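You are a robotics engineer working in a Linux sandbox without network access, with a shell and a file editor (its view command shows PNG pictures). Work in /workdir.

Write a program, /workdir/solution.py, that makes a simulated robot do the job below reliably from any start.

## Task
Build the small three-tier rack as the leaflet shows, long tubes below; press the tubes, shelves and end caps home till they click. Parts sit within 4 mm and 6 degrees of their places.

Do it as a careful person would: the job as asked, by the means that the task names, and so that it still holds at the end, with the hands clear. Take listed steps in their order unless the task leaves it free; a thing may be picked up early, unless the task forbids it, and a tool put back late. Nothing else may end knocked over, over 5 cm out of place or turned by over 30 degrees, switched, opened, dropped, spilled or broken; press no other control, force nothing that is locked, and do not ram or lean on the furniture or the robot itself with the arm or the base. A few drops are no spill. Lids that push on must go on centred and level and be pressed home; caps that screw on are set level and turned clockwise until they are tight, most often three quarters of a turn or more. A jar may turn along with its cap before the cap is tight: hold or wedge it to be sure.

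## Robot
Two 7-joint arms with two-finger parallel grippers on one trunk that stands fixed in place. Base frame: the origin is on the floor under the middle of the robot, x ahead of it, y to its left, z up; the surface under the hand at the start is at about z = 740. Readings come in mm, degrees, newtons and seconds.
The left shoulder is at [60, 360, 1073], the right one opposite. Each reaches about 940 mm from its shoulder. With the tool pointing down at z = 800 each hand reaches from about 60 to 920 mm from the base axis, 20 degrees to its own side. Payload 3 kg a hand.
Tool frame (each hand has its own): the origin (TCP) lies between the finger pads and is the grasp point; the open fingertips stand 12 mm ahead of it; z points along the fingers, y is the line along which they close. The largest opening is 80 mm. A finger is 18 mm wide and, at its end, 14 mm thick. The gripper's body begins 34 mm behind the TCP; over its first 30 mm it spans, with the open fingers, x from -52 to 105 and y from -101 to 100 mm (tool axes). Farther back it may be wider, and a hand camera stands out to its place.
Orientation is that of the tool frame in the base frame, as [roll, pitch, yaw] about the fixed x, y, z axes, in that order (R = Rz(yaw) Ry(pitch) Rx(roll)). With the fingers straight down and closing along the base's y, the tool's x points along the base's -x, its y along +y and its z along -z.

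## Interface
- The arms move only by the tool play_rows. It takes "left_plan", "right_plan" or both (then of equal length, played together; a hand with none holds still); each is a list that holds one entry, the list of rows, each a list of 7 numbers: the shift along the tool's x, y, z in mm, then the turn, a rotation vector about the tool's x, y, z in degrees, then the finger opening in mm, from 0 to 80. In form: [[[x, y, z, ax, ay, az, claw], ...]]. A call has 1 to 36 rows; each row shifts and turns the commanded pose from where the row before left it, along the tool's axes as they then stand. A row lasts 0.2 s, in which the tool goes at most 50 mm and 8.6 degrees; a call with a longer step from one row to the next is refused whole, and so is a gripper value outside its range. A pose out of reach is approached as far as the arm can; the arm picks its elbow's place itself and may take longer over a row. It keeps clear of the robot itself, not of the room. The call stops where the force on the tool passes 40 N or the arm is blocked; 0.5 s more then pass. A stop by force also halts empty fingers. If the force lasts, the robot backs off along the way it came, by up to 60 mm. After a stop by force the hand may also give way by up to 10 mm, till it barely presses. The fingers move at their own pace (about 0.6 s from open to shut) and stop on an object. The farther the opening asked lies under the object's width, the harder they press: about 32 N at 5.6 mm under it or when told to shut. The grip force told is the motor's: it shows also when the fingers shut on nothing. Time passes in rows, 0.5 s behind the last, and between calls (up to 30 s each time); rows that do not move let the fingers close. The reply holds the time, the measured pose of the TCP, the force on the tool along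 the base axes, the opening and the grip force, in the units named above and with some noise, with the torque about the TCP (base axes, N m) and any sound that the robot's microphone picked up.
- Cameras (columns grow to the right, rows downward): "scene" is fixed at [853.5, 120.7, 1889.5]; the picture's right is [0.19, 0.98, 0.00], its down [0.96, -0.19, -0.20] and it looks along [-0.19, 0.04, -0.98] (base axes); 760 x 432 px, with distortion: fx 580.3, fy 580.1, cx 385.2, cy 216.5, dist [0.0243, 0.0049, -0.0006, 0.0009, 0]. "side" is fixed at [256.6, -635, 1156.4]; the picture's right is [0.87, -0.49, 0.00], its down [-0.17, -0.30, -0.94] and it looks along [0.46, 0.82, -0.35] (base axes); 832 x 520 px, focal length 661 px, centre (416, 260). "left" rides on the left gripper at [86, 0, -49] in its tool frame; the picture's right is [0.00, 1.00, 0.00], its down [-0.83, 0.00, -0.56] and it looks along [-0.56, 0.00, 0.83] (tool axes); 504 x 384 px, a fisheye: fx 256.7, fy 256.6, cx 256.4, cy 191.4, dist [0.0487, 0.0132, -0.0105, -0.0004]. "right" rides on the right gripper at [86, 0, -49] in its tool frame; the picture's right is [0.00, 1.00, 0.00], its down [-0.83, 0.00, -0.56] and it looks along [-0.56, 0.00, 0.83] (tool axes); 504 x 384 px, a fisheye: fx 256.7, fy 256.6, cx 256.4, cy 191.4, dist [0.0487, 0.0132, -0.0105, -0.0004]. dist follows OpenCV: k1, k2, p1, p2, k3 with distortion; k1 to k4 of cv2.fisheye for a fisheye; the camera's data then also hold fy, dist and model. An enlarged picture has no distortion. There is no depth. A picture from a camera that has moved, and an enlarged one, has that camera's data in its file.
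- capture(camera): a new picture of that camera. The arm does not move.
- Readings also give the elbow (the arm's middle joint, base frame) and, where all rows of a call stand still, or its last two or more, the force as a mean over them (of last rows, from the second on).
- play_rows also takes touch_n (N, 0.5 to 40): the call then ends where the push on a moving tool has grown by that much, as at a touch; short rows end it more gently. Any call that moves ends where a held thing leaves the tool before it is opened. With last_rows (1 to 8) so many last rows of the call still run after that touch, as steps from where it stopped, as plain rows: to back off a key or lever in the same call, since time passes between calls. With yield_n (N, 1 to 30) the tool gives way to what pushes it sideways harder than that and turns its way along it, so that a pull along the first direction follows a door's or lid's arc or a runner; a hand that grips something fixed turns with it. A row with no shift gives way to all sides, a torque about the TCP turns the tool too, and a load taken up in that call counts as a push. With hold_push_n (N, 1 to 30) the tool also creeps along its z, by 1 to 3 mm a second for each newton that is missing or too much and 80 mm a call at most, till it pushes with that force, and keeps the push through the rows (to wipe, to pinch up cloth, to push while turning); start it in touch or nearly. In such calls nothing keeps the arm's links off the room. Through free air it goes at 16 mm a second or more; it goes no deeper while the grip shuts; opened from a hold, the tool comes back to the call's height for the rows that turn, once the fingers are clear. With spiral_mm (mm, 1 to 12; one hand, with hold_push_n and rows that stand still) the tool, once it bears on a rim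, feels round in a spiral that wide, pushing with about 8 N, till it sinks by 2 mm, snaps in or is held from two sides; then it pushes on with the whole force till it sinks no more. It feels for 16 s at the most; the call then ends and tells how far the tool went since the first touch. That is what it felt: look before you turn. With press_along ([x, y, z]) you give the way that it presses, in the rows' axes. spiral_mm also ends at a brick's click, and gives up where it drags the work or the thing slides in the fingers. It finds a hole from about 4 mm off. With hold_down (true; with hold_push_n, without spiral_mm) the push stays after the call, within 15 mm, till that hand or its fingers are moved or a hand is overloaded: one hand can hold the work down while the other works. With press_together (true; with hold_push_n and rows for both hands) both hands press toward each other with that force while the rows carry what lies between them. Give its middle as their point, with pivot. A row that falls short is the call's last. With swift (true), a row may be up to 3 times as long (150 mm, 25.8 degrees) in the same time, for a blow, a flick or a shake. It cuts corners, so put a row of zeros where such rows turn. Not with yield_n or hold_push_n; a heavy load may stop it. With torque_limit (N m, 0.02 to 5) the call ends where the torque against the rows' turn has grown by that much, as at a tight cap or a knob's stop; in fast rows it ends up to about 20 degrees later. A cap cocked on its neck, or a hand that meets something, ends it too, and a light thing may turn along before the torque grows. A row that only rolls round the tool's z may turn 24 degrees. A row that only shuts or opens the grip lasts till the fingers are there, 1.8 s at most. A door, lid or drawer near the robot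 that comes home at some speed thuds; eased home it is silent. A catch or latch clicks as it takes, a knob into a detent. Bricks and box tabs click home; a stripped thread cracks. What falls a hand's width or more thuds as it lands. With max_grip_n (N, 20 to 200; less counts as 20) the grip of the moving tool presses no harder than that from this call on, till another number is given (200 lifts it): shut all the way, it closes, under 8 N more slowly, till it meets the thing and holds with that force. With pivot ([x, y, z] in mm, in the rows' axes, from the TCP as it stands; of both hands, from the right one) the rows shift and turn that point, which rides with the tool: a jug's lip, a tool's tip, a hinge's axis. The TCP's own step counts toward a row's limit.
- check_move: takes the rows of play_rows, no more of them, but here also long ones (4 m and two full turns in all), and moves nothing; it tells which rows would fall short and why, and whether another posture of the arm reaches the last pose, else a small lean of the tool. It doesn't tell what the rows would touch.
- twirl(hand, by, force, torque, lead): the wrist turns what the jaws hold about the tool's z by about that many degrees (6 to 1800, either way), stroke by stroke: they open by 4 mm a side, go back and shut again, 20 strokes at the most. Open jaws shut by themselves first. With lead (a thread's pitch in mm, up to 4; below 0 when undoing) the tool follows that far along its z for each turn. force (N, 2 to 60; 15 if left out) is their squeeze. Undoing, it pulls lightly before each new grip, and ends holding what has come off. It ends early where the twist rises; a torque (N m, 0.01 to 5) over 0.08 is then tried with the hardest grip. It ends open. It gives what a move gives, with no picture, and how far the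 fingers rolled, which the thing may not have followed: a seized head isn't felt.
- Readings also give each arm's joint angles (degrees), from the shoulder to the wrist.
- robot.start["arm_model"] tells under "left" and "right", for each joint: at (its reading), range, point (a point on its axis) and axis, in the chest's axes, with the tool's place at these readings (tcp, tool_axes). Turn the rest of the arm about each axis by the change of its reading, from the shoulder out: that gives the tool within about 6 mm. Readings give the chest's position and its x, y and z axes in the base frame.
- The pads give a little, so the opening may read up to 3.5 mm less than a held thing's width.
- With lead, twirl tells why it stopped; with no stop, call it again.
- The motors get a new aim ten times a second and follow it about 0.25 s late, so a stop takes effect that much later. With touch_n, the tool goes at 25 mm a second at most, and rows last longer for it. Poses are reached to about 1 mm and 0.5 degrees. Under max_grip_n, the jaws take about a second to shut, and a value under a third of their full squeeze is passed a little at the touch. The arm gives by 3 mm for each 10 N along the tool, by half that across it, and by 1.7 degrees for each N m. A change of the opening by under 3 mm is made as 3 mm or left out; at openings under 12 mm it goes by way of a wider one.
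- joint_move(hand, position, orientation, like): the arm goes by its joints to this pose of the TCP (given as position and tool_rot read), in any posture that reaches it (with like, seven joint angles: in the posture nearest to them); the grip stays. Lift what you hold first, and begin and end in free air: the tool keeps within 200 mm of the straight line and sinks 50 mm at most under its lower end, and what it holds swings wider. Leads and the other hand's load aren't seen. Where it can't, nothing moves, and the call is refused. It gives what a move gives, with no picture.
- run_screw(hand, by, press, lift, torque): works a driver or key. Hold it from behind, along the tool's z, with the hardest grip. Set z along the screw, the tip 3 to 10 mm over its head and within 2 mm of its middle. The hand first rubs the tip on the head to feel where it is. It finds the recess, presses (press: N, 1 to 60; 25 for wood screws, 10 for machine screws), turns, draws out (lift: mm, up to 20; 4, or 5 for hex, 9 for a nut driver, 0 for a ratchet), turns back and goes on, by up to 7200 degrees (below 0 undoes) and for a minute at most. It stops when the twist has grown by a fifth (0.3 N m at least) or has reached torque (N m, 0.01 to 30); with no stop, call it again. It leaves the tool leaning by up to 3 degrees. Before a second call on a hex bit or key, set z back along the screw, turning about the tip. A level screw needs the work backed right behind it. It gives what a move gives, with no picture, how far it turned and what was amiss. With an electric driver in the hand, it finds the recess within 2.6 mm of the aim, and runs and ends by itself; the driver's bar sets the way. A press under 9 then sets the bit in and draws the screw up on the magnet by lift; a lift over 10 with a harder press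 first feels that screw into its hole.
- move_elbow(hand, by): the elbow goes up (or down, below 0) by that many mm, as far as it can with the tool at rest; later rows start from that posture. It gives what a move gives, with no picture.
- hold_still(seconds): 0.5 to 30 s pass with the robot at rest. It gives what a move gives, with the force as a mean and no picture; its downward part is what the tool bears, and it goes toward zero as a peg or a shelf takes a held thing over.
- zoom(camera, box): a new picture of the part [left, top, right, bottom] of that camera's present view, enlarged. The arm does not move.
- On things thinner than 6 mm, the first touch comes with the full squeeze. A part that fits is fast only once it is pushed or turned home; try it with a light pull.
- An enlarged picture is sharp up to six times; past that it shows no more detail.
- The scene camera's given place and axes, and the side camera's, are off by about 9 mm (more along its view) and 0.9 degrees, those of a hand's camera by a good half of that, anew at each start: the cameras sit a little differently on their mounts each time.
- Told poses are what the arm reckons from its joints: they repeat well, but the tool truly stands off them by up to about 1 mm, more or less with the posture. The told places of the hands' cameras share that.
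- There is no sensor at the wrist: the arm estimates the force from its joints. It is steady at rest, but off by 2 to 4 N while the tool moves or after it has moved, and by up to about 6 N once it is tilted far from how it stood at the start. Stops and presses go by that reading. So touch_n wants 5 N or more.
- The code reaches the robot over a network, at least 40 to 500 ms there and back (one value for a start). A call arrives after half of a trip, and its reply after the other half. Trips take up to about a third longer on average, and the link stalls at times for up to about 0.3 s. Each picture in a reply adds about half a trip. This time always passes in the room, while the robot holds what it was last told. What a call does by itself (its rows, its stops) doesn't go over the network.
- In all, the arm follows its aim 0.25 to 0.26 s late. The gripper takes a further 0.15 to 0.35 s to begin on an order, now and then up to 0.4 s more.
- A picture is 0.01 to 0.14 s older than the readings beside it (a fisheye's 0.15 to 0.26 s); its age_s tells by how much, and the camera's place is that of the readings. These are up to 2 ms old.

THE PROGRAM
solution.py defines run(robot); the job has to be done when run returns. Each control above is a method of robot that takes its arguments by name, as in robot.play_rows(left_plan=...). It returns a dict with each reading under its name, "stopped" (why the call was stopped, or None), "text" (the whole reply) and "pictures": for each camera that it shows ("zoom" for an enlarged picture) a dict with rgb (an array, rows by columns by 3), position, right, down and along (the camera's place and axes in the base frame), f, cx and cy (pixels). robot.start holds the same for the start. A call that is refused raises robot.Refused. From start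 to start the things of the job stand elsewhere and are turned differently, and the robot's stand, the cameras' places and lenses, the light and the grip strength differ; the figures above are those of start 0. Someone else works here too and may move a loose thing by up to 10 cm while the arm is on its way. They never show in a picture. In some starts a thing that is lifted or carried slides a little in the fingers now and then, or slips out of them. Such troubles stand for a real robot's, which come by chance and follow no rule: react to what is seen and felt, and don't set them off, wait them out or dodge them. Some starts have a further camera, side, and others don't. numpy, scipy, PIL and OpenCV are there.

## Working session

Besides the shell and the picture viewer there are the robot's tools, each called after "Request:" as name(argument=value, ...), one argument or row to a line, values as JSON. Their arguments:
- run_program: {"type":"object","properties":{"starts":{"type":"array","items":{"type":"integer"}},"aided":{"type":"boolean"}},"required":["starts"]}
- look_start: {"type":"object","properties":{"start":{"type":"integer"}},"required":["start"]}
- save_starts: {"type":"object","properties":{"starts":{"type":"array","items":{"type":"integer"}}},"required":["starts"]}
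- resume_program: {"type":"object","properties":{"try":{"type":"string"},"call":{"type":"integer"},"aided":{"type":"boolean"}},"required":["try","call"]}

Start 0 reads:
time_s: 0.0
left_position: [603.2, 299.7, 1099.9]
left_tool_rot: [180.0, 0.0, -179.9]
left_force: [0.0, 0.0, 0.0]
left_wrist_torque: [0.0, 0.0, 0.0]
left_grip_width: 80.1
left_grasp_force: 0.0
left_joint angles: [1.4, -1.4, 4.9, 115.8, 0.1, 65.5, 6.3]
left_elbow: [134.0, 351.0, 1391.0]
right_position: [561.8, -245.5, 1035.6]
right_tool_rot: [-180.0, 0.0, -179.9]
right_force: [0.0, 0.0, 0.0]
right_wrist_torque: [0.0, 0.0, 0.0]
right_grip_width: 80.1
right_grasp_force: 0.1
right_joint angles: [7.9, -3.3, 4.9, 128.0, 0.3, 55.4, 12.5]
right_elbow: [122.0, -344.0, 1392.9]
chest position: [-0.0, -0.2, 1073.0]
chest axes: [[1.0, 0.0004, 0.0], [-0.0004, 1.0, 0.0], [0.0, 0.0, 1.0]]
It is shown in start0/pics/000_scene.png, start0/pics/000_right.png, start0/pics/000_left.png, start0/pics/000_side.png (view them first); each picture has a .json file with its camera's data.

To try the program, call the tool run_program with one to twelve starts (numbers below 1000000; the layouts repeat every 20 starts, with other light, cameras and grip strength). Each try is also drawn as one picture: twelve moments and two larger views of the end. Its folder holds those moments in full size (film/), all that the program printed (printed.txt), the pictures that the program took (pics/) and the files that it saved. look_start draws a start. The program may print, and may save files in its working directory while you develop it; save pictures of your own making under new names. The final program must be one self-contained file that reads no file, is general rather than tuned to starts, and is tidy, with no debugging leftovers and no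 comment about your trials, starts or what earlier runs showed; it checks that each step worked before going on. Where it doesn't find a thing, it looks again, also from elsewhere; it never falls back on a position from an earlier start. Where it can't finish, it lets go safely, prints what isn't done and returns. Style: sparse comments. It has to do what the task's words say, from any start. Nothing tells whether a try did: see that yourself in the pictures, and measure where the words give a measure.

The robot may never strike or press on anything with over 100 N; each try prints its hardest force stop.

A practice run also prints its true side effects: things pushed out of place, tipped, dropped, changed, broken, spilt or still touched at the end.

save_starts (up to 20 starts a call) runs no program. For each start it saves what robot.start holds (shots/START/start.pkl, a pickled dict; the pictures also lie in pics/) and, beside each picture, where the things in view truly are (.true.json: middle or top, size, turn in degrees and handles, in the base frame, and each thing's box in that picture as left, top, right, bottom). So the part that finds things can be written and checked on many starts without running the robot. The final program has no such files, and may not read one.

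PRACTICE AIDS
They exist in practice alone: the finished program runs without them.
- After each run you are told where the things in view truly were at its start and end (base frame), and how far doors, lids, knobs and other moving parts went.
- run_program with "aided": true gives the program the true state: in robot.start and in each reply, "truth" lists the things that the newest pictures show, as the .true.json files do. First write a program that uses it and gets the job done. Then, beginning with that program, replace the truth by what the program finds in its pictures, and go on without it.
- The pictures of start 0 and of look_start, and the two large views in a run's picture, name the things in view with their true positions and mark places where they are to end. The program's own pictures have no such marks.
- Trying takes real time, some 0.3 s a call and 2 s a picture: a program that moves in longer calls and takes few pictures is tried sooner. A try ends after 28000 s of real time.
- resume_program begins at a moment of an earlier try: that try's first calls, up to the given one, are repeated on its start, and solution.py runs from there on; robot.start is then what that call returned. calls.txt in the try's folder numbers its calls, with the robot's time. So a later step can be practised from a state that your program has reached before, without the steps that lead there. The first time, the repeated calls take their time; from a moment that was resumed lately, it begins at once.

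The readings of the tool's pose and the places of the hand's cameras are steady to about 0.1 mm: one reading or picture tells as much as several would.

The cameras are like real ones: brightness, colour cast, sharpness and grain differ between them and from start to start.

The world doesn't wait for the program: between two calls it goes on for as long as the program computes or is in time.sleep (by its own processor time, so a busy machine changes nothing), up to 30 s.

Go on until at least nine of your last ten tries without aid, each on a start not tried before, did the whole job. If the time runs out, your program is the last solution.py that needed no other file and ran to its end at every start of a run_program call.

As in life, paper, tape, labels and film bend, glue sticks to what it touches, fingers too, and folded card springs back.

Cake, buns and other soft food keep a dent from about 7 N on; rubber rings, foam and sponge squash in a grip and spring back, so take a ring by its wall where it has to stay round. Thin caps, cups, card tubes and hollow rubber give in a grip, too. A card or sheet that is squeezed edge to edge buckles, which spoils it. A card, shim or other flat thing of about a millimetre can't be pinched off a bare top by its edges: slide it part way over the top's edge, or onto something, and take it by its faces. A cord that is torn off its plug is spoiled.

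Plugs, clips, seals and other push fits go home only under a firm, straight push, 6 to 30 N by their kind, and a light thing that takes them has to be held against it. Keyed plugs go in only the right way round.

```bash
cd /workdir; ls -laR . | head -50; cat start0/pics/*.json; nproc; free -g
```

```text
.:
total 16
drwxr-xr-x  4 agent agent 4096 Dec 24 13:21 .
drwxr-xr-x 22 root  root  4096 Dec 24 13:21 ..
drwxr-xr-x  2 agent agent 4096 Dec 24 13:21 pics
drwxr-xr-x  3 agent agent 4096 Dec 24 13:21 start0

./pics:
total 8
drwxr-xr-x 2 agent agent 4096 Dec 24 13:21 .
drwxr-xr-x 4 agent agent 4096 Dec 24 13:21 ..

./start0:
total 12
drwxr-xr-x 3 agent agent 4096 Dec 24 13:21 .
drwxr-xr-x 4 agent agent 4096 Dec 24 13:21 ..
drwxr-xr-x 2 agent agent 4096 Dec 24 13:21 pics

./start0/pics:
total 1624
drwxr-xr-x 2 agent agent   4096 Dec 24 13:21 .
drwxr-xr-x 3 agent agent   4096 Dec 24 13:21 ..
-rw-r--r-- 1 agent agent    268 Jan  1  1970 000_left.json
-rw-r--r-- 1 agent agent 333544 Jan  1  1970 000_left.png
-rw-r--r-- 1 agent agent    273 Jan  1  1970 000_right.json
-rw-r--r-- 1 agent agent 272112 Jan  1  1970 000_right.png
-rw-r--r-- 1 agent agent    273 Jan  1  1970 000_scene.json
-rw-r--r-- 1 agent agent 524250 Jan  1  1970 000_scene.png
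-rw-r--r-- 1 agent agent    196 Jan  1  1970 000_side.json
-rw-r--r-- 1 agent agent 502437 Jan  1  1970 000_side.png
{"position": [516.6, 299.5, 1149.3], "right": [-0.0013, 1.0, -0.0009], "down": [0.8268, 0.0015, 0.5625], "along": [0.5625, 0.0, -0.8268], "f": 256.7, "cx": 256.4, "cy": 191.4, "fy": 256.6, "dist": [0.0487, 0.0132, -0.0105, -0.0004], "model": "fisheye", "age_s": 0.188}{"position": [476.6, -245.2, 1085.2], "right": [-0.0016, 1.0, -0.0016], "down": [0.8273, 0.0022, 0.5618], "along": [0.5618, -0.0005, -0.8273], "f": 256.7, "cx": 256.4, "cy": 191.4, "fy": 256.6, "dist": [0.0487, 0.0132, -0.0105, -0.0004], "model": "fisheye", "age_s": 0.195}{"position": [853.5, 120.7, 1889.5], "right": [0.1905, 0.9817, 0.0], "down": [0.9622, -0.1867, -0.1981], "along": [-0.1945, 0.0377, -0.9802], "f": 580.3, "cx": 385.2, "cy": 216.5, "fy": 580.1, "dist": [0.0243, 0.0049, -0.0006, 0.0009, 0], "model": "radial", "age_s": 0.125}{"position": [256.6, -635.0, 1156.4], "right": [0.871, -0.4913, 0.0], "down": [-0.1719, -0.3048, -0.9368], "along": [0.4603, 0.8159, -0.3499], "f": 661.3, "cx": 416.0, "cy": 260.0, "age_s": 0.126}2
               total        used        free      shared  buff/cache   available
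Mem:               3           0           3           0           0           3
Swap:              0           0           0
```

View /workdir/start0/pics/000_scene.png

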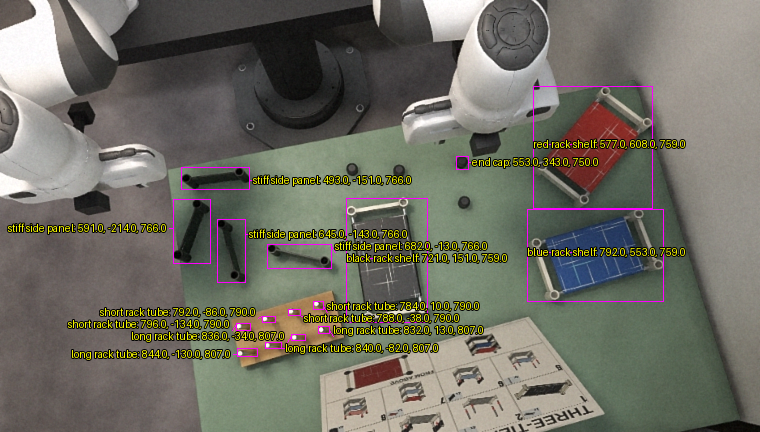

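View /workdir/start0/pics/000_side.png

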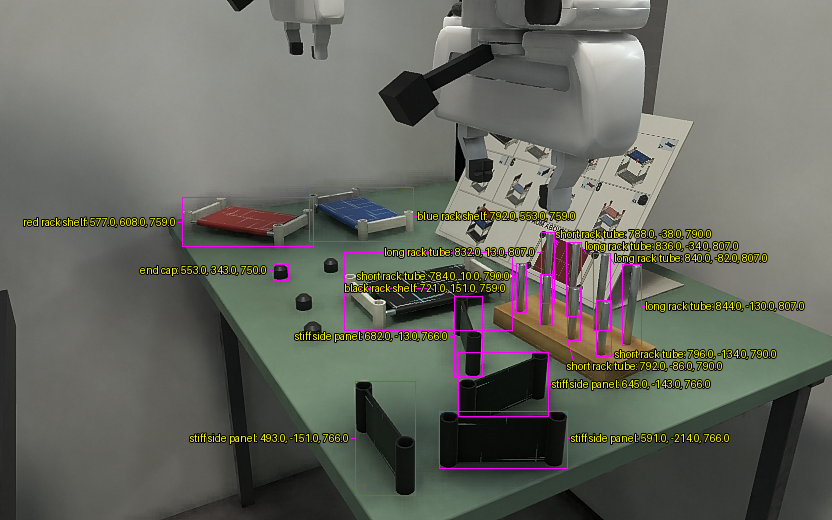

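View /workdir/start0/pics/000_left.png

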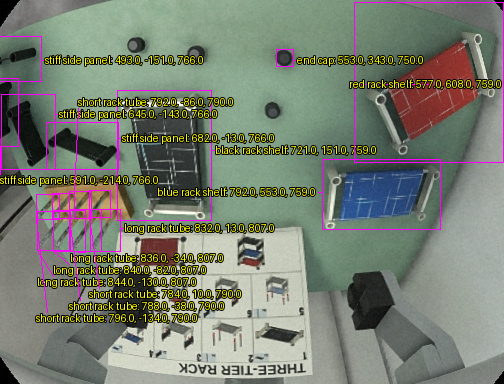

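View /workdir/start0/pics/000_right.png

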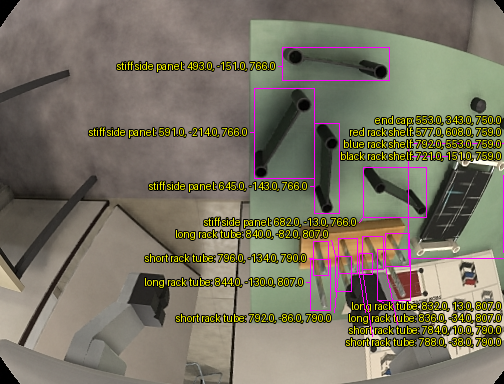

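Request:
save_starts(
  starts=[0,1,2,3,4,5,6,7,8,9,10,11,12,13,14,15,16,17,18,19],
)

```text
shots/0: start.pkl, pics/000_scene.true.json, pics/000_right.true.json, pics/000_left.true.json, pics/000_side.true.json
shots/1: start.pkl, pics/000_scene.true.json, pics/000_right.true.json, pics/000_left.true.json, pics/000_side.true.json
shots/2: start.pkl, pics/000_scene.true.json, pics/000_right.true.json, pics/000_left.true.json, pics/000_side.true.json
shots/3: start.pkl, pics/000_scene.true.json, pics/000_right.true.json, pics/000_left.true.json, pics/000_side.true.json
shots/4: start.pkl, pics/000_scene.true.json, pics/000_right.true.json, pics/000_left.true.json, pics/000_side.true.json
shots/5: start.pkl, pics/000_scene.true.json, pics/000_right.true.json, pics/000_left.true.json, pics/000_side.true.json
shots/6: start.pkl, pics/000_scene.true.json, pics/000_right.true.json, pics/000_left.true.json, pics/000_side.true.json
shots/7: start.pkl, pics/000_scene.true.json, pics/000_right.true.json, pics/000_left.true.json, pics/000_side.true.json
shots/8: start.pkl, pics/000_scene.true.json, pics/000_right.true.json, pics/000_left.true.json, pics/000_side.true.json
shots/9: start.pkl, pics/000_scene.true.json, pics/000_right.true.json, pics/000_left.true.json, pics/000_side.true.json
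shots/10: start.pkl, pics/000_scene.true.json, pics/000_right.true.json, pics/000_left.true.json, pics/000_side.true.json
shots/11: start.pkl, pics/000_scene.true.json, pics/000_right.true.json, pics/000_left.true.json, pics/000_side.true.json
shots/12: start.pkl, pics/000_scene.true.json, pics/000_right.true.json, pics/000_left.true.json, pics/000_side.true.json
shots/13: start.pkl, pics/000_scene.true.json, pics/000_right.true.json, pics/000_left.true.json, pics/000_side.true.json
shots/14: start.pkl, pics/000_scene.true.json, pics/000_right.true.json, pics/000_left.true.json, pics/000_side.true.json
shots/15: start.pkl, pics/000_scene.true.json, pics/000_right.true.json, pics/000_left.true.json, pics/000_side.true.json
shots/16: start.pkl, pics/000_scene.true.json, pics/000_right.true.json, pics/000_left.true.json, pics/000_side.true.json
shots/17: start.pkl, pics/000_scene.true.json, pics/000_right.true.json, pics/000_left.true.json, pics/000_side.true.json
shots/18: start.pkl, pics/000_scene.true.json, pics/000_right.true.json, pics/000_left.true.json, pics/000_side.true.json
shots/19: start.pkl, pics/000_scene.true.json, pics/000_right.true.json, pics/000_left.true.json, pics/000_side.true.json
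```

```bash
cd /workdir; ls -R shots/0; cat shots/0/pics/000_scene.true.json; echo; python3 -c "
import pickle
d=pickle.load(open('shots/0/start.pkl','rb'))
for k,v in d.items():
    if k=='pictures':
        for c,p in v.items(): print(c,{a:(b if a!='rgb' else b.shape) for a,b in p.items()})
    else: print(k,':',v)
"; python3 -c "import cv2,scipy,numpy,sys;print(cv2.__version__,scipy.__version__,numpy.__version__,sys.version)"; pip list 2>/dev/null
```

```text
shots/0:
pics
start.pkl

shots/0/pics:
000_left.json
000_left.png
000_left.true.json
000_right.json
000_right.png
000_right.true.json
000_scene.json
000_scene.png
000_scene.true.json
000_side.json
000_side.png
000_side.true.json
{"time_s": 0.0, "things": [{"name": "black rack shelf", "centre": [721.0, 151.0, 759.0], "size": [228.0, 122.0, 38.0], "yaw": -2.0, "tilt": 0, "foot_top_z": [740.0, 778.0], "box": [346, 198, 427, 322]}, {"name": "stiff side panel", "centre": [493.0, -151.0, 766.0], "size": [18.0, 122.0, 52.0], "yaw": -4.0, "tilt": 0, "foot_top_z": [740.0, 792.0], "box": [181, 167, 249, 189]}, {"name": "stiff side panel", "centre": [591.0, -214.0, 766.0], "size": [18.0, 122.0, 52.0], "yaw": -118.0, "tilt": 0, "foot_top_z": [740.0, 792.0], "box": [173, 199, 210, 263]}, {"name": "stiff side panel", "centre": [682.0, -13.0, 766.0], "size": [18.0, 122.0, 52.0], "yaw": -25.0, "tilt": 0, "foot_top_z": [740.0, 792.0], "box": [267, 244, 331, 268]}, {"name": "stiff side panel", "centre": [645.0, -143.0, 766.0], "size": [18.0, 122.0, 52.0], "yaw": 96.0, "tilt": 0, "foot_top_z": [740.0, 792.0], "box": [217, 219, 245, 282]}, {"name": "long rack tube", "centre": [832.0, 13.0, 807.0], "size": [10.0, 10.0, 125.0], "yaw": -85.0, "tilt": 0, "foot_top_z": [745.0, 870.0], "box": [318, 326, 329, 333]}, {"name": "long rack tube",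 "centre": [836.0, -34.0, 807.0], "size": [10.0, 10.0, 125.0], "yaw": -85.0, "tilt": 0, "foot_top_z": [745.0, 870.0], "box": [291, 334, 305, 340]}, {"name": "long rack tube", "centre": [840.0, -82.0, 807.0], "size": [10.0, 10.0, 125.0], "yaw": -85.0, "tilt": 0, "foot_top_z": [745.0, 870.0], "box": [265, 342, 281, 348]}, {"name": "long rack tube", "centre": [844.0, -130.0, 807.0], "size": [10.0, 10.0, 125.0], "yaw": -85.0, "tilt": 0, "foot_top_z": [745.0, 870.0], "box": [237, 348, 257, 356]}, {"name": "blue rack shelf", "centre": [792.0, 553.0, 759.0], "size": [228.0, 122.0, 38.0], "yaw": -85.0, "tilt": 0, "foot_top_z": [740.0, 778.0], "box": [527, 209, 663, 301]}, {"name": "short rack tube", "centre": [784.0, 10.0, 790.0], "size": [10.0, 10.0, 90.0], "yaw": -85.0, "tilt": 0, "foot_top_z": [745.0, 835.0], "box": [313, 301, 323, 309]}, {"name": "short rack tube", "centre": [788.0, -38.0, 790.0], "size": [10.0, 10.0, 90.0], "yaw": -85.0, "tilt": 0, "foot_top_z": [745.0, 835.0], "box": [288, 309, 300, 315]}, {"name": "short rack tube", "centre": [792.0, -86.0, 790.0], "size": [10.0, 10.0, 90.0], "yaw": -85.0, "tilt": 0, "foot_top_z": [745.0, 835.0], "box": [262, 316, 275, 322]}, {"name": "short rack tube", "centre": [796.0, -134.0, 790.0], "size": [10.0, 10.0, 90.0], "yaw": -85.0, "tilt": 0, "foot_top_z": [745.0, 835.0], "box": [236, 323, 250, 330]}, {"name": "red rack shelf", "centre": [577.0, 608.0, 759.0], "size": [228.0, 122.0, 38.0], "yaw": 128.0, "tilt": 0, "foot_top_z": [740.0, 778.0], "box": [533, 86, 652, 208]}, {"name": "end cap", "centre": [553.0, 343.0, 750.0], "size": [24.0, 24.0, 20.0], "yaw": 179.0, "tilt": 0, "foot_top_z": [740.0, 760.0], "box": [456, 156, 468, 169]}]}
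stopped : None
text : time_s: 0.0
left_position: [603.2, 299.7, 1099.9]
left_tool_rot: [180.0, 0.0, -179.9]
left_force: [0.0, 0.0, 0.0]
left_wrist_torque: [0.0, 0.0, 0.0]
left_grip_width: 80.1
left_grasp_force: 0.0
left_joint angles: [1.4, -1.4, 4.9, 115.8, 0.1, 65.5, 6.3]
left_elbow: [134.0, 351.0, 1391.0]
right_position: [561.8, -245.5, 1035.6]
right_tool_rot: [-180.0, 0.0, -179.9]
right_force: [0.0, 0.0, 0.0]
right_wrist_torque: [0.0, 0.0, 0.0]
right_grip_width: 80.1
right_grasp_force: 0.1
right_joint angles: [7.9, -3.3, 4.9, 128.0, 0.3, 55.4, 12.5]
right_elbow: [122.0, -344.0, 1392.9]
chest position: [-0.0, -0.2, 1073.0]
chest axes: [[1.0, 0.0004, 0.0], [-0.0004, 1.0, 0.0], [0.0, 0.0, 1.0]]
time_s : 0.0
left_position : [603.2, 299.7, 1099.9]
left_tool_rot : [180.0, 0.0, -179.9]
left_force : [0.0, 0.0, 0.0]
left_wrist_torque : [0.0, 0.0, 0.0]
left_grip_width : 80.1
left_grasp_force : 0.0
left_joint angles : [1.4, -1.4, 4.9, 115.8, 0.1, 65.5, 6.3]
left_elbow : [134.0, 351.0, 1391.0]
right_position : [561.8, -245.5, 1035.6]
right_tool_rot : [-180.0, 0.0, -179.9]
right_force : [0.0, 0.0, 0.0]
right_wrist_torque : [0.0, 0.0, 0.0]
right_grip_width : 80.1
right_grasp_force : 0.1
right_joint angles : [7.9, -3.3, 4.9, 128.0, 0.3, 55.4, 12.5]
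right_elbow : [122.0, -344.0, 1392.9]
chest position : [-0.0, -0.2, 1073.0]
chest axes : [[1.0, 0.0004, 0.0], [-0.0004, 1.0, 0.0], [0.0, 0.0, 1.0]]
scene {'position': array([ 853.5,  120.7, 1889.5]), 'right': array([0.1905, 0.9817, 0.    ]), 'down': array([ 0.9622, -0.1867, -0.1981]), 'along': array([-0.1945,  0.0377, -0.9802]), 'f': 580.3, 'cx': 385.2, 'cy': 216.5, 'fy': 580.1, 'dist': array([ 0.0243,  0.0049, -0.0006,  0.0009,  0.    ]), 'model': 'radial', 'age_s': 0.125, 'rgb': (432, 760, 3)}
right {'position': array([ 476.6, -245.2, 1085.2]), 'right': array([-0.0016,  1.    , -0.0016]), 'down': array([0.8273, 0.0022, 0.5618]), 'along': array([ 5.618e-01, -5.000e-04, -8.273e-01]), 'f': 256.7, 'cx': 256.4, 'cy': 191.4, 'fy': 256.6, 'dist': array([ 0.0487,  0.0132, -0.0105, -0.0004]), 'model': 'fisheye', 'age_s': 0.195, 'rgb': (384, 504, 3)}
left {'position': array([ 516.6,  299.5, 1149.3]), 'right': array([-1.3e-03,  1.0e+00, -9.0e-04]), 'down': array([0.8268, 0.0015, 0.5625]), 'along': array([ 0.5625,  0.    , -0.8268]), 'f': 256.7, 'cx': 256.4, 'cy': 191.4, 'fy': 256.6, 'dist': array([ 0.0487,  0.0132, -0.0105, -0.0004]), 'model': 'fisheye', 'age_s': 0.188, 'rgb': (384, 504, 3)}
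side {'position': array([ 256.6, -635. , 1156.4]), 'right': array([ 0.871 , -0.4913,  0.    ]), 'down': array([-0.1719, -0.3048, -0.9368]), 'along': array([ 0.4603,  0.8159, -0.3499]), 'f': 661.3, 'cx': 416.0, 'cy': 260.0, 'age_s': 0.126, 'rgb': (520, 832, 3)}
arm_model : {'left': {'at': [1.42, -1.37, 4.9, 115.84, 0.12, 65.52, 6.31], 'range': [[-164.0, 164.0], [-99.0, 99.0], [-164.0, 164.0], [6.0, 174.0], [-164.0, 164.0], [-33.0, 179.0], [-209.0, 119.0]], 'point': [[60.0, 360.0, 0.0], [60.0, 360.0, 0.0], [52.4, 360.2, 315.9], [134.4, 351.1, 317.9], [515.8, 309.0, 233.9], [515.8, 309.0, 233.9], [603.2, 299.4, 126.9]], 'axis': [[0.0, 0.0, -1.0], [0.0248, 0.9997, 0.0], [0.024, -0.0006, -0.9997], [0.1101, 0.9939, 0.002], [-0.9047, 0.0994, 0.4143], [0.1093, 0.994, 0.0001], [0.0, -0.0001, 1.0]], 'slides': [False, False, False, False, False, False, False], 'tcp': [603.2, 299.4, 26.9], 'tool_axes': [[-1.0, -0.0007, 0.0], [-0.0007, 1.0, 0.0001], [0.0, 0.0001, -1.0]]}, 'right': {'at': [7.86, -3.34, 4.93, 128.02, 0.32, 55.36, 12.54], 'range': [[-164.0, 164.0], [-99.0, 99.0], [-164.0, 164.0], [6.0, 174.0], [-164.0, 164.0], [-33.0, 179.0], [-209.0, 119.0]], 'point': [[60.0, -360.0, 0.0], [60.0, -360.0, 0.0], [41.7, -362.5, 315.5], [122.1, -344.3, 320.3], [475.9, -264.7, 169.5], [475.9, -264.7, 169.5], [561.7, -245.6, 62.4]], 'axis': [[0.0, 0.0, 1.0], [-0.1368, 0.9906, 0.0], [-0.0578, -0.008, 0.9983], [-0.2214, 0.9752, -0.005], [0.8024, 0.1792, -0.5692], [-0.2182, 0.9759, -0.0004], [-0.0008, -0.0006, -1.0]], 'slides': [False, False, False, False, False, False, False], 'tcp': [561.6, -245.6, -37.6], 'tool_axes': [[-1.0, -0.0011, 0.0008], [-0.0011, 1.0, -0.0006], [-0.0008, -0.0006, -1.0]]}}
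4.12.0 1.16.1 2.3.5 3.13.15 (main, Aug  5 2026, 12:25:43) [GCC 15.3.0]
```

```bash
cd /workdir; mkdir -p dev v; cat > dev/mont.py <<'E'
import cv2, numpy as np, sys
for cam in ['scene']:
  for part in range(4):
    ims=[cv2.imread(f'shots/{s}/pics/000_{cam}.png') for s in range(part*6,min(20,part*6+6))]
    for i,im in enumerate(ims): cv2.putText(im,str(part*6+i),(5,25),0,0.9,(0,255,255),2)
    while len(ims)<6: ims.append(np.zeros_like(ims[0]))
    print([i.shape for i in ims])
    ims=[cv2.resize(i,(760,432)) for i in ims]
    cv2.imwrite(f'v/m_{cam}{part}.png',np.vstack([np.hstack(ims[i:i+2]) for i in (0,2,4)]))
E
python3 dev/mont.py; which gcc g++ cc
```

```text
[(432, 760, 3), (432, 760, 3), (432, 760, 3), (432, 760, 3), (432, 760, 3), (432, 760, 3)]
[(432, 760, 3), (432, 760, 3), (432, 760, 3), (432, 760, 3), (432, 760, 3), (432, 760, 3)]
[(432, 760, 3), (432, 760, 3), (432, 760, 3), (432, 760, 3), (432, 760, 3), (432, 760, 3)]
[(432, 760, 3), (432, 760, 3), (432, 760, 3), (432, 760, 3), (432, 760, 3), (432, 760, 3)]which: no gcc in (/usr/local/sbin:/usr/local/bin:/usr/sbin:/usr/bin:/sbin:/bin)
which: no g++ in (/usr/local/sbin:/usr/local/bin:/usr/sbin:/usr/bin:/sbin:/bin)
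which: no cc in (/usr/local/sbin:/usr/local/bin:/usr/sbin:/usr/bin:/sbin:/bin)
```

View /workdir/v/m_scene0.png

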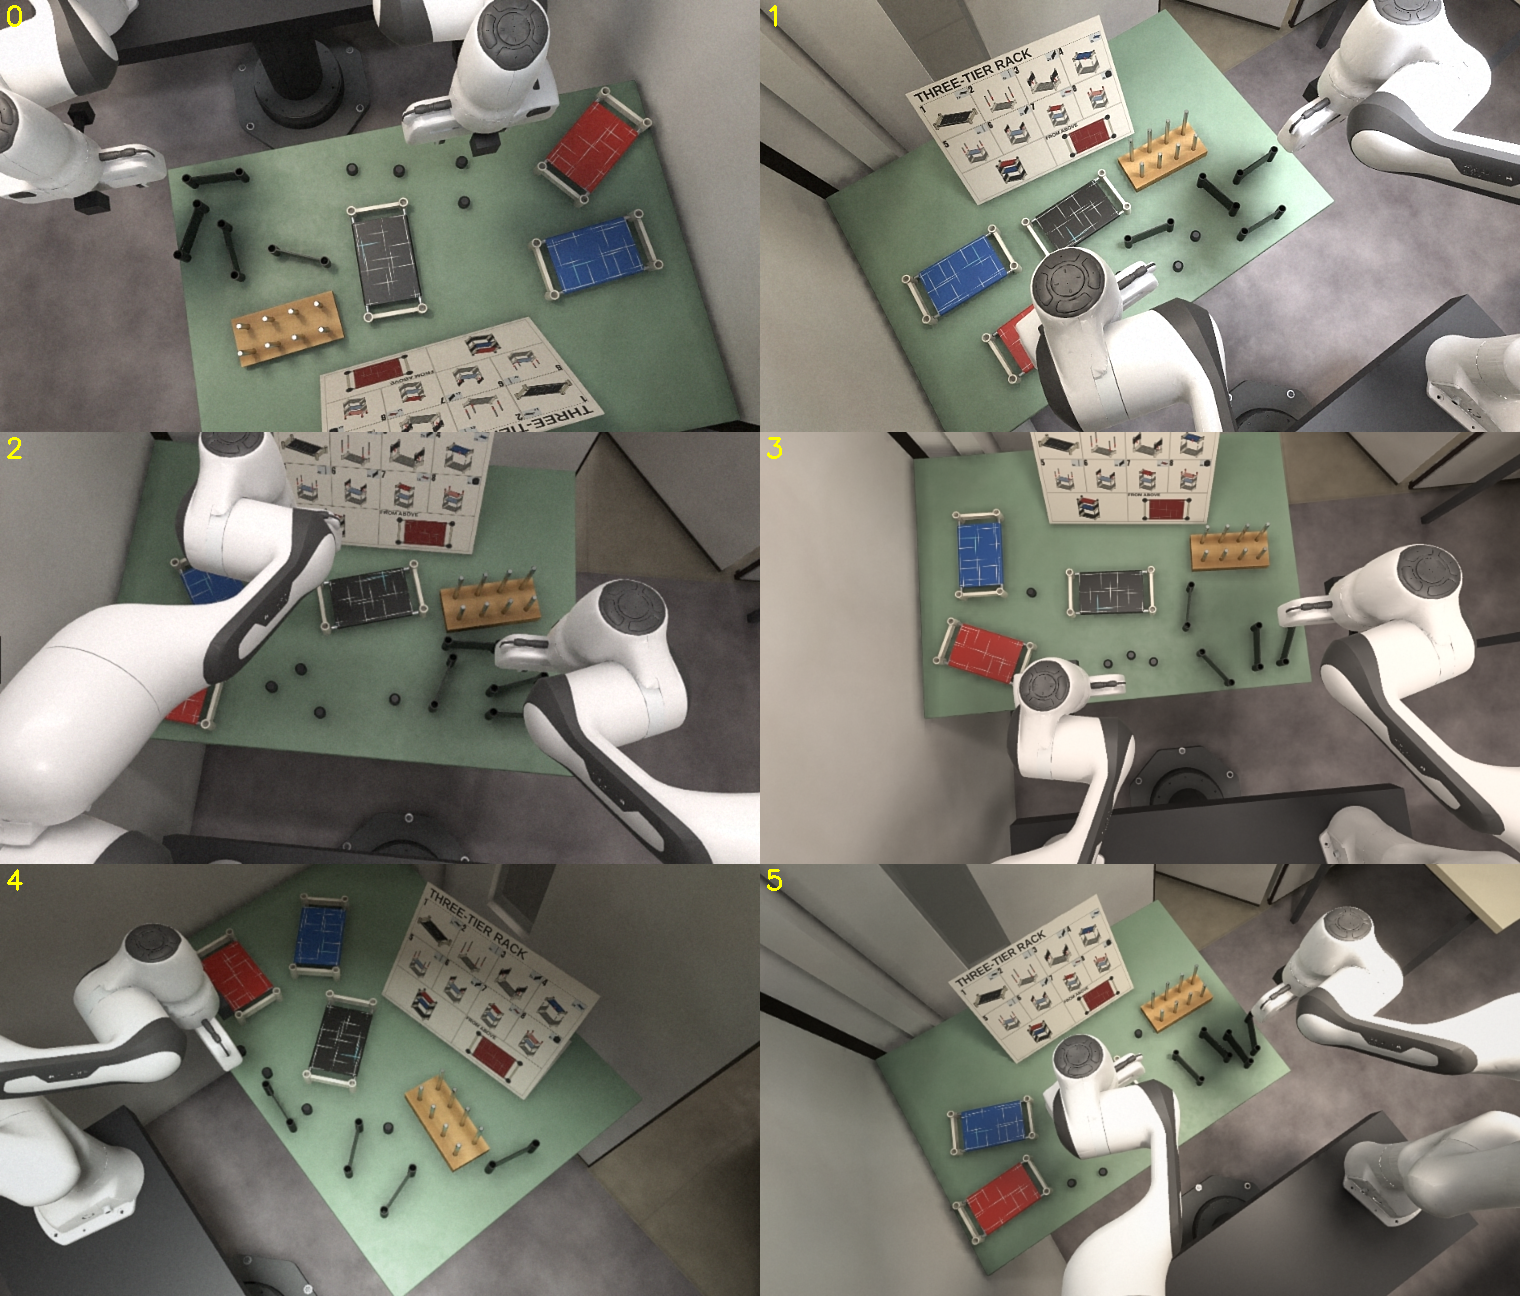

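View /workdir/v/m_scene1.png

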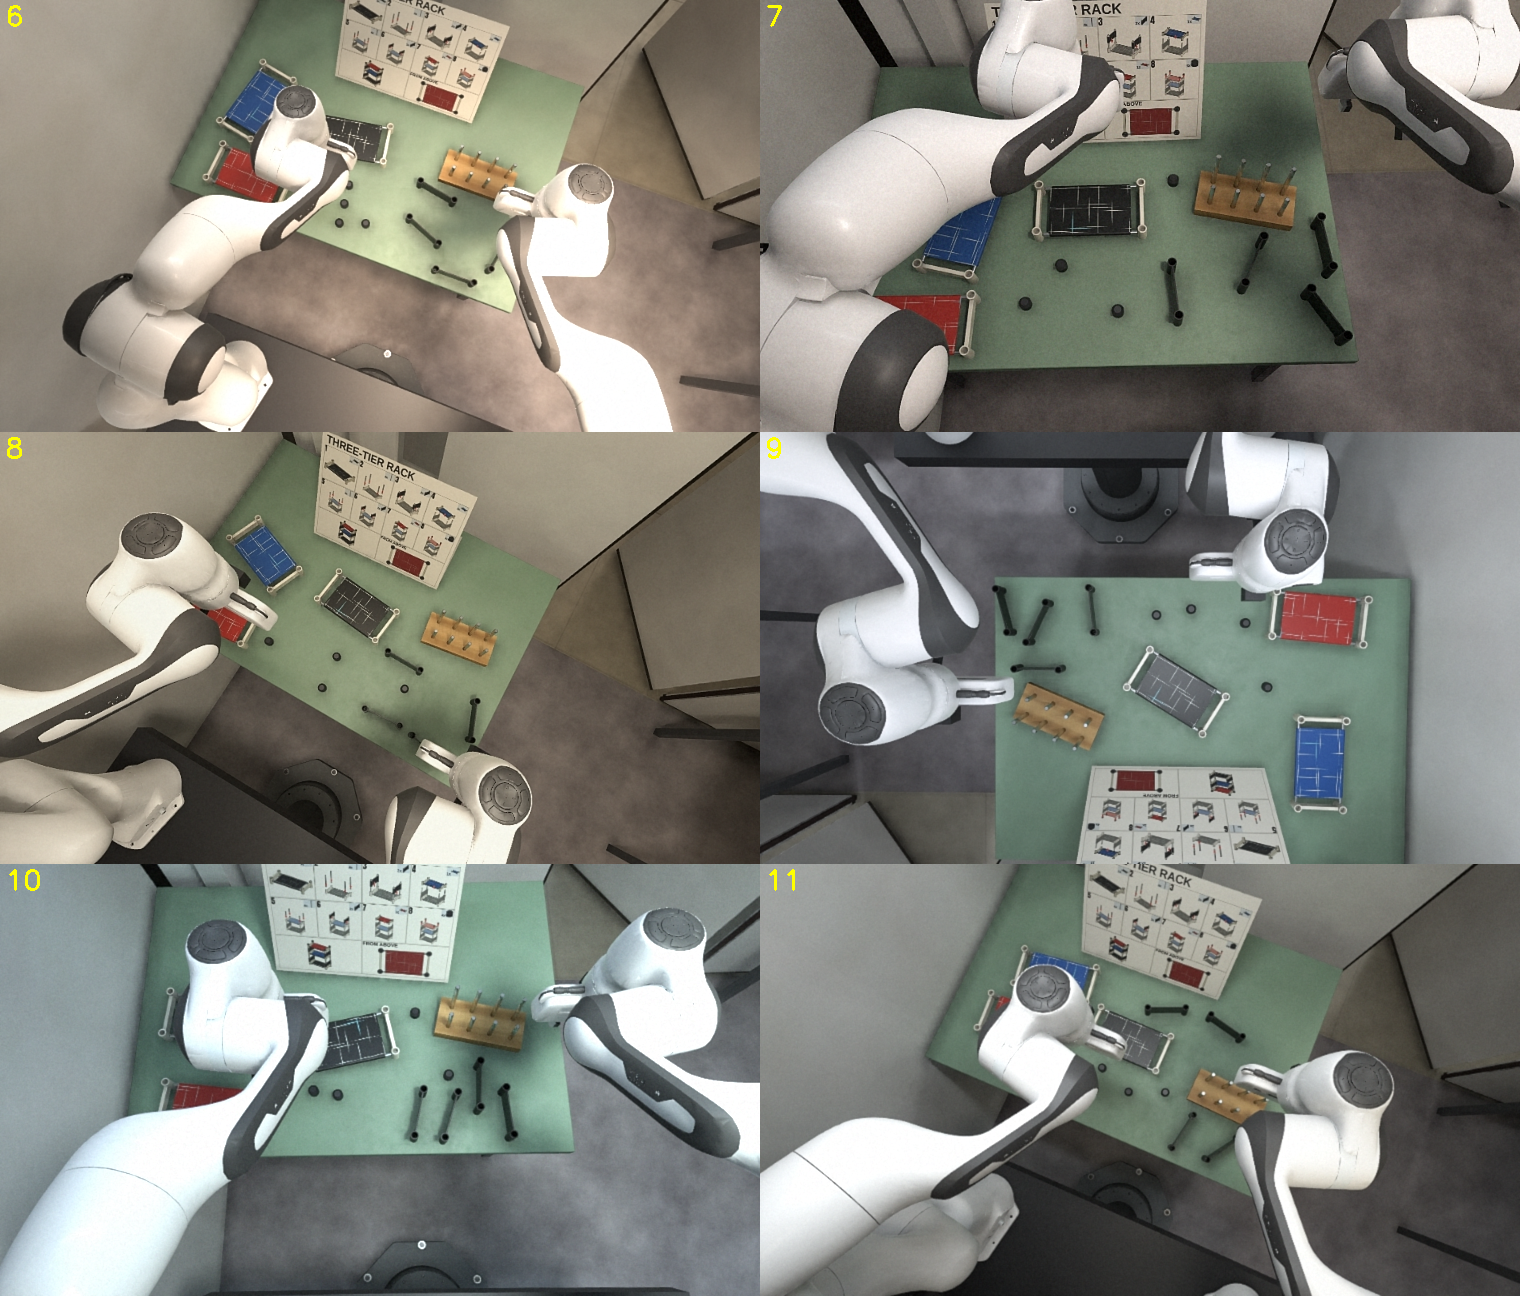

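View /workdir/v/m_scene2.png

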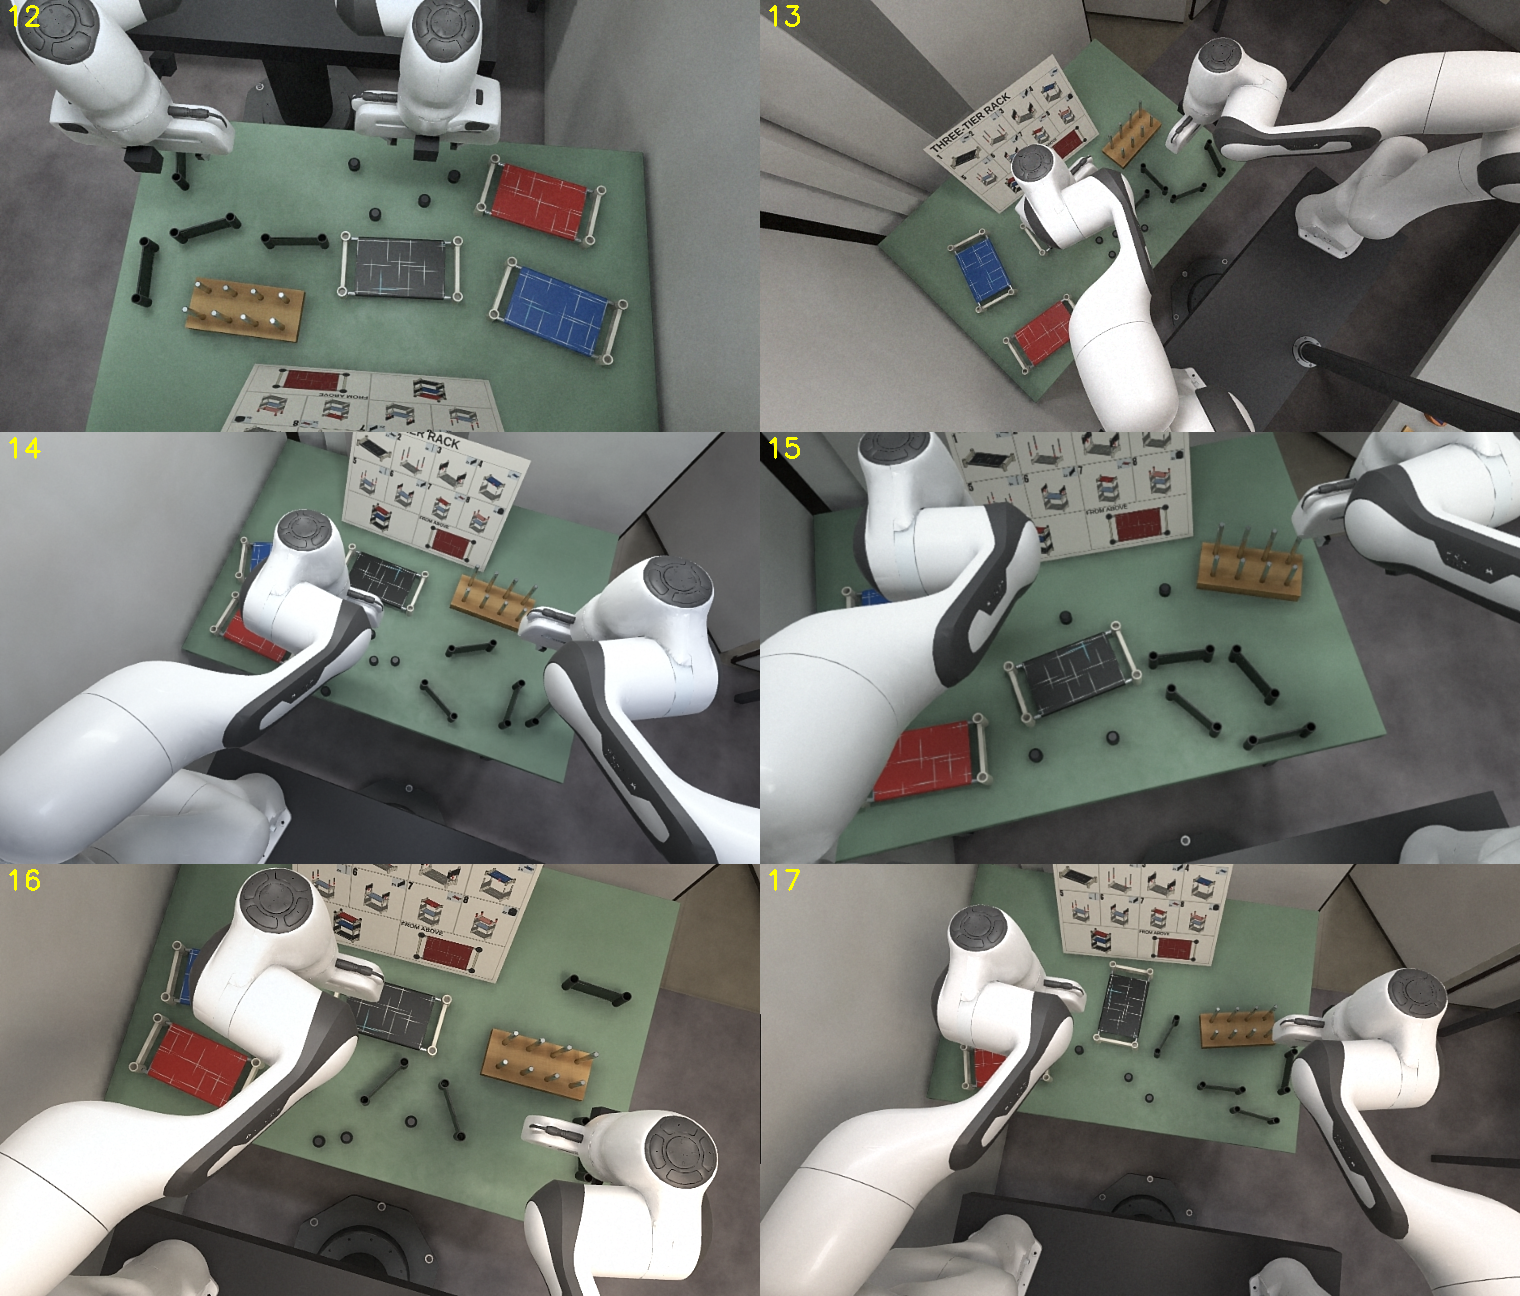

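```bash
cd /workdir; cat > solution.py <<'E'
import numpy as np, cv2
def sv(n, r):
    p=r['pictures']; k=list(p)[0]
    print(n, k, p[k]['rgb'].shape, {a:b for a,b in p[k].items() if a!='rgb'})
    cv2.imwrite(n+'.png', p[k]['rgb'][:,:,::-1])
def run(robot):
    sv('leaf', robot.zoom(camera='scene', box=[140,10,380,210]))
    sv('leafa', robot.zoom(camera='scene', box=[150,70,270,160]))
    sv('leafb', robot.zoom(camera='scene', box=[240,30,360,120]))
    sv('leafc', robot.zoom(camera='scene', box=[180,120,300,210]))
    sv('leafd', robot.zoom(camera='scene', box=[260,80,380,170]))
    sv('blue', robot.zoom(camera='scene', box=[135,220,275,330]))
    sv('pan', robot.zoom(camera='scene', box=[350,160,490,280]))
E
```

```text
(no output)
```

Request:
run_program(
  starts=[1],
  aided=true,
)

```text
start 1: the program ran to its end; ended at 4 s after 7 calls; force stops 0; side effects: none; picture: runs/002_start1/film.png
truly, at the start (base frame, mm): black rack shelf middle [806.0, 126.0, 759.0], turned -89.0 degrees; stiff side panel middle [674.0, 13.0, 766.0], turned -12.0 degrees; stiff side panel middle [661.0, -174.0, 766.0], turned 100.0 degrees; stiff side panel middle [670.0, -294.0, 766.0], turned -179.0 degrees; stiff side panel middle [548.0, -213.0, 766.0], turned -3.0 degrees; long rack tube middle [850.0, -59.0, 807.0], turned -95.0 degrees; long rack tube middle [846.0, -107.0, 807.0], turned -95.0 degrees; long rack tube middle [842.0, -155.0, 807.0], turned -95.0 degrees; long rack tube middle [838.0, -203.0, 807.0], turned -95.0 degrees; blue rack shelf middle [835.0, 408.0, 759.0], turned -91.0 degrees; short rack tube middle [803.0, -55.0, 790.0], turned -95.0 degrees; short rack tube middle [799.0, -103.0, 790.0], turned -95.0 degrees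; short rack tube middle [795.0, -151.0, 790.0], turned -95.0 degrees; short rack tube middle [791.0, -199.0, 790.0], turned -95.0 degrees; red rack shelf middle [632.0, 321.0, 759.0], turned 93.0 degrees; end cap middle [710.0, 155.0, 750.0], turned 119.0 degrees
truly, at the end (base frame, mm): black rack shelf middle [806.0, 126.0, 759.0], turned -89.0 degrees; stiff side panel middle [674.0, 13.0, 766.0], turned -12.0 degrees; stiff side panel middle [661.0, -174.0, 766.0], turned 100.0 degrees; stiff side panel middle [670.0, -294.0, 766.0], turned -179.0 degrees; stiff side panel middle [548.0, -213.0, 766.0], turned -3.0 degrees; long rack tube middle [850.0, -59.0, 807.0], turned -95.0 degrees; long rack tube middle [846.0, -107.0, 807.0], turned -95.0 degrees; long rack tube middle [842.0, -155.0, 807.0], turned -95.0 degrees; long rack tube middle [838.0, -203.0, 807.0], turned -95.0 degrees; blue rack shelf middle [835.0, 408.0, 759.0], turned -91.0 degrees; short rack tube middle [803.0, -55.0, 790.0], turned -95.0 degrees; short rack tube middle [799.0, -103.0, 790.0], turned -95.0 degrees; short rack tube middle [795.0, -151.0, 790.0], turned -95.0 degrees; short rack tube middle [791.0, -199.0, 790.0], turned -95.0 degrees; red rack shelf middle [632.0, 321.0, 759.0], turned 93.0 degrees; end cap middle [710.0, 155.0, 750.0], turned 119.0 degrees
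leaf zoom (434, 760, 3) {'position': array([ 407.8,  203.9, 1819.8]), 'right': array([-0.5664, -0.8241,  0.    ]), 'down': array([-0.7779,  0.5346, -0.3303]), 'along': array([ 0.2722, -0.1871, -0.9439]), 'f': 1048.8, 'cx': 651.6, 'cy': 448.2, 'age_s': 0.037}
leafa zoom (434, 760, 3) {'position': array([ 407.8,  203.9, 1819.8]), 'right': array([-0.5664, -0.8241,  0.    ]), 'down': array([-0.7779,  0.5346, -0.3303]), 'along': array([ 0.2722, -0.1871, -0.9439]), 'f': 2323.4, 'cx': 1222.6, 'cy': 705.5, 'age_s': 0.047}
leafb zoom (434, 760, 3) {'position': array([ 407.8,  203.9, 1819.8]), 'right': array([-0.5664, -0.8241,  0.    ]), 'down': array([-0.7779,  0.5346, -0.3303]), 'along': array([ 0.2722, -0.1871, -0.9439]), 'f': 2331.7, 'cx': 792.1, 'cy': 900.6, 'age_s': 0.039}
leafc zoom (434, 760, 3) {'position': array([ 407.8,  203.9, 1819.8]), 'right': array([-0.5664, -0.8241,  0.    ]), 'down': array([-0.7779,  0.5346, -0.3303]), 'along': array([ 0.2722, -0.1871, -0.9439]), 'f': 2321.4, 'cx': 1079.0, 'cy': 465.1, 'age_s': 0.032}
leafd zoom (434, 760, 3) {'position': array([ 407.8,  203.9, 1819.8]), 'right': array([-0.5664, -0.8241,  0.    ]), 'down': array([-0.7779,  0.5346, -0.3303]), 'along': array([ 0.2722, -0.1871, -0.9439]), 'f': 2325.5, 'cx': 694.9, 'cy': 658.8, 'age_s': 0.028}
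blue zoom (434, 760, 3) {'position': array([ 407.8,  203.9, 1819.8]), 'right': array([-0.5664, -0.8241,  0.    ]), 'down': array([-0.7779,  0.5346, -0.3303]), 'along': array([ 0.2722, -0.1871, -0.9439]), 'f': 1900.6, 'cx': 1089.2, 'cy': -14.0, 'age_s': 0.017}
pan zoom (434, 760, 3) {'position': array([ 407.8,  203.9, 1819.8]), 'right': array([-0.5664, -0.8241,  0.    ]), 'down': array([-0.7779,  0.5346, -0.3303]), 'along': array([ 0.2722, -0.1871, -0.9439]), 'f': 1741.1, 'cx': 254.2, 'cy': 204.3, 'age_s': 0.02}
```

```bash
cd /workdir; ls -R runs/002_start1; cd runs/002_start1; python3 -c "
import cv2,numpy as np,glob
g=lambda n:cv2.imread(glob.glob('**/'+n+'.png',recursive=True)[0])
cv2.imwrite('/workdir/v/a.png',np.vstack([np.hstack([g('leafa'),g('leafb')]),np.hstack([g('leafc'),g('leafd')]),np.hstack([g('blue'),g('pan')])]))"
```

```text
runs/002_start1:
blue.png
calls.txt
film
film.png
leaf.png
leafa.png
leafb.png
leafc.png
leafd.png
pan.png
pics
printed.txt
solution.py

runs/002_start1/film:
00_0s.png
01_0s.png
02_0s.png
03_0s.png
04_0s.png
05_0s.png
06_4s.png
07_4s.png
08_4s.png
09_4s.png
10_4s.png
11_4s.png

runs/002_start1/pics:
000_left.json
000_left.png
000_right.json
000_right.png
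000_scene.json
000_scene.png
000_side.json
000_side.png
001_zoom.json
001_zoom.png
002_zoom.json
002_zoom.png
003_zoom.json
003_zoom.png
004_zoom.json
004_zoom.png
005_zoom.json
005_zoom.png
006_zoom.json
006_zoom.png
007_zoom.json
007_zoom.png
```

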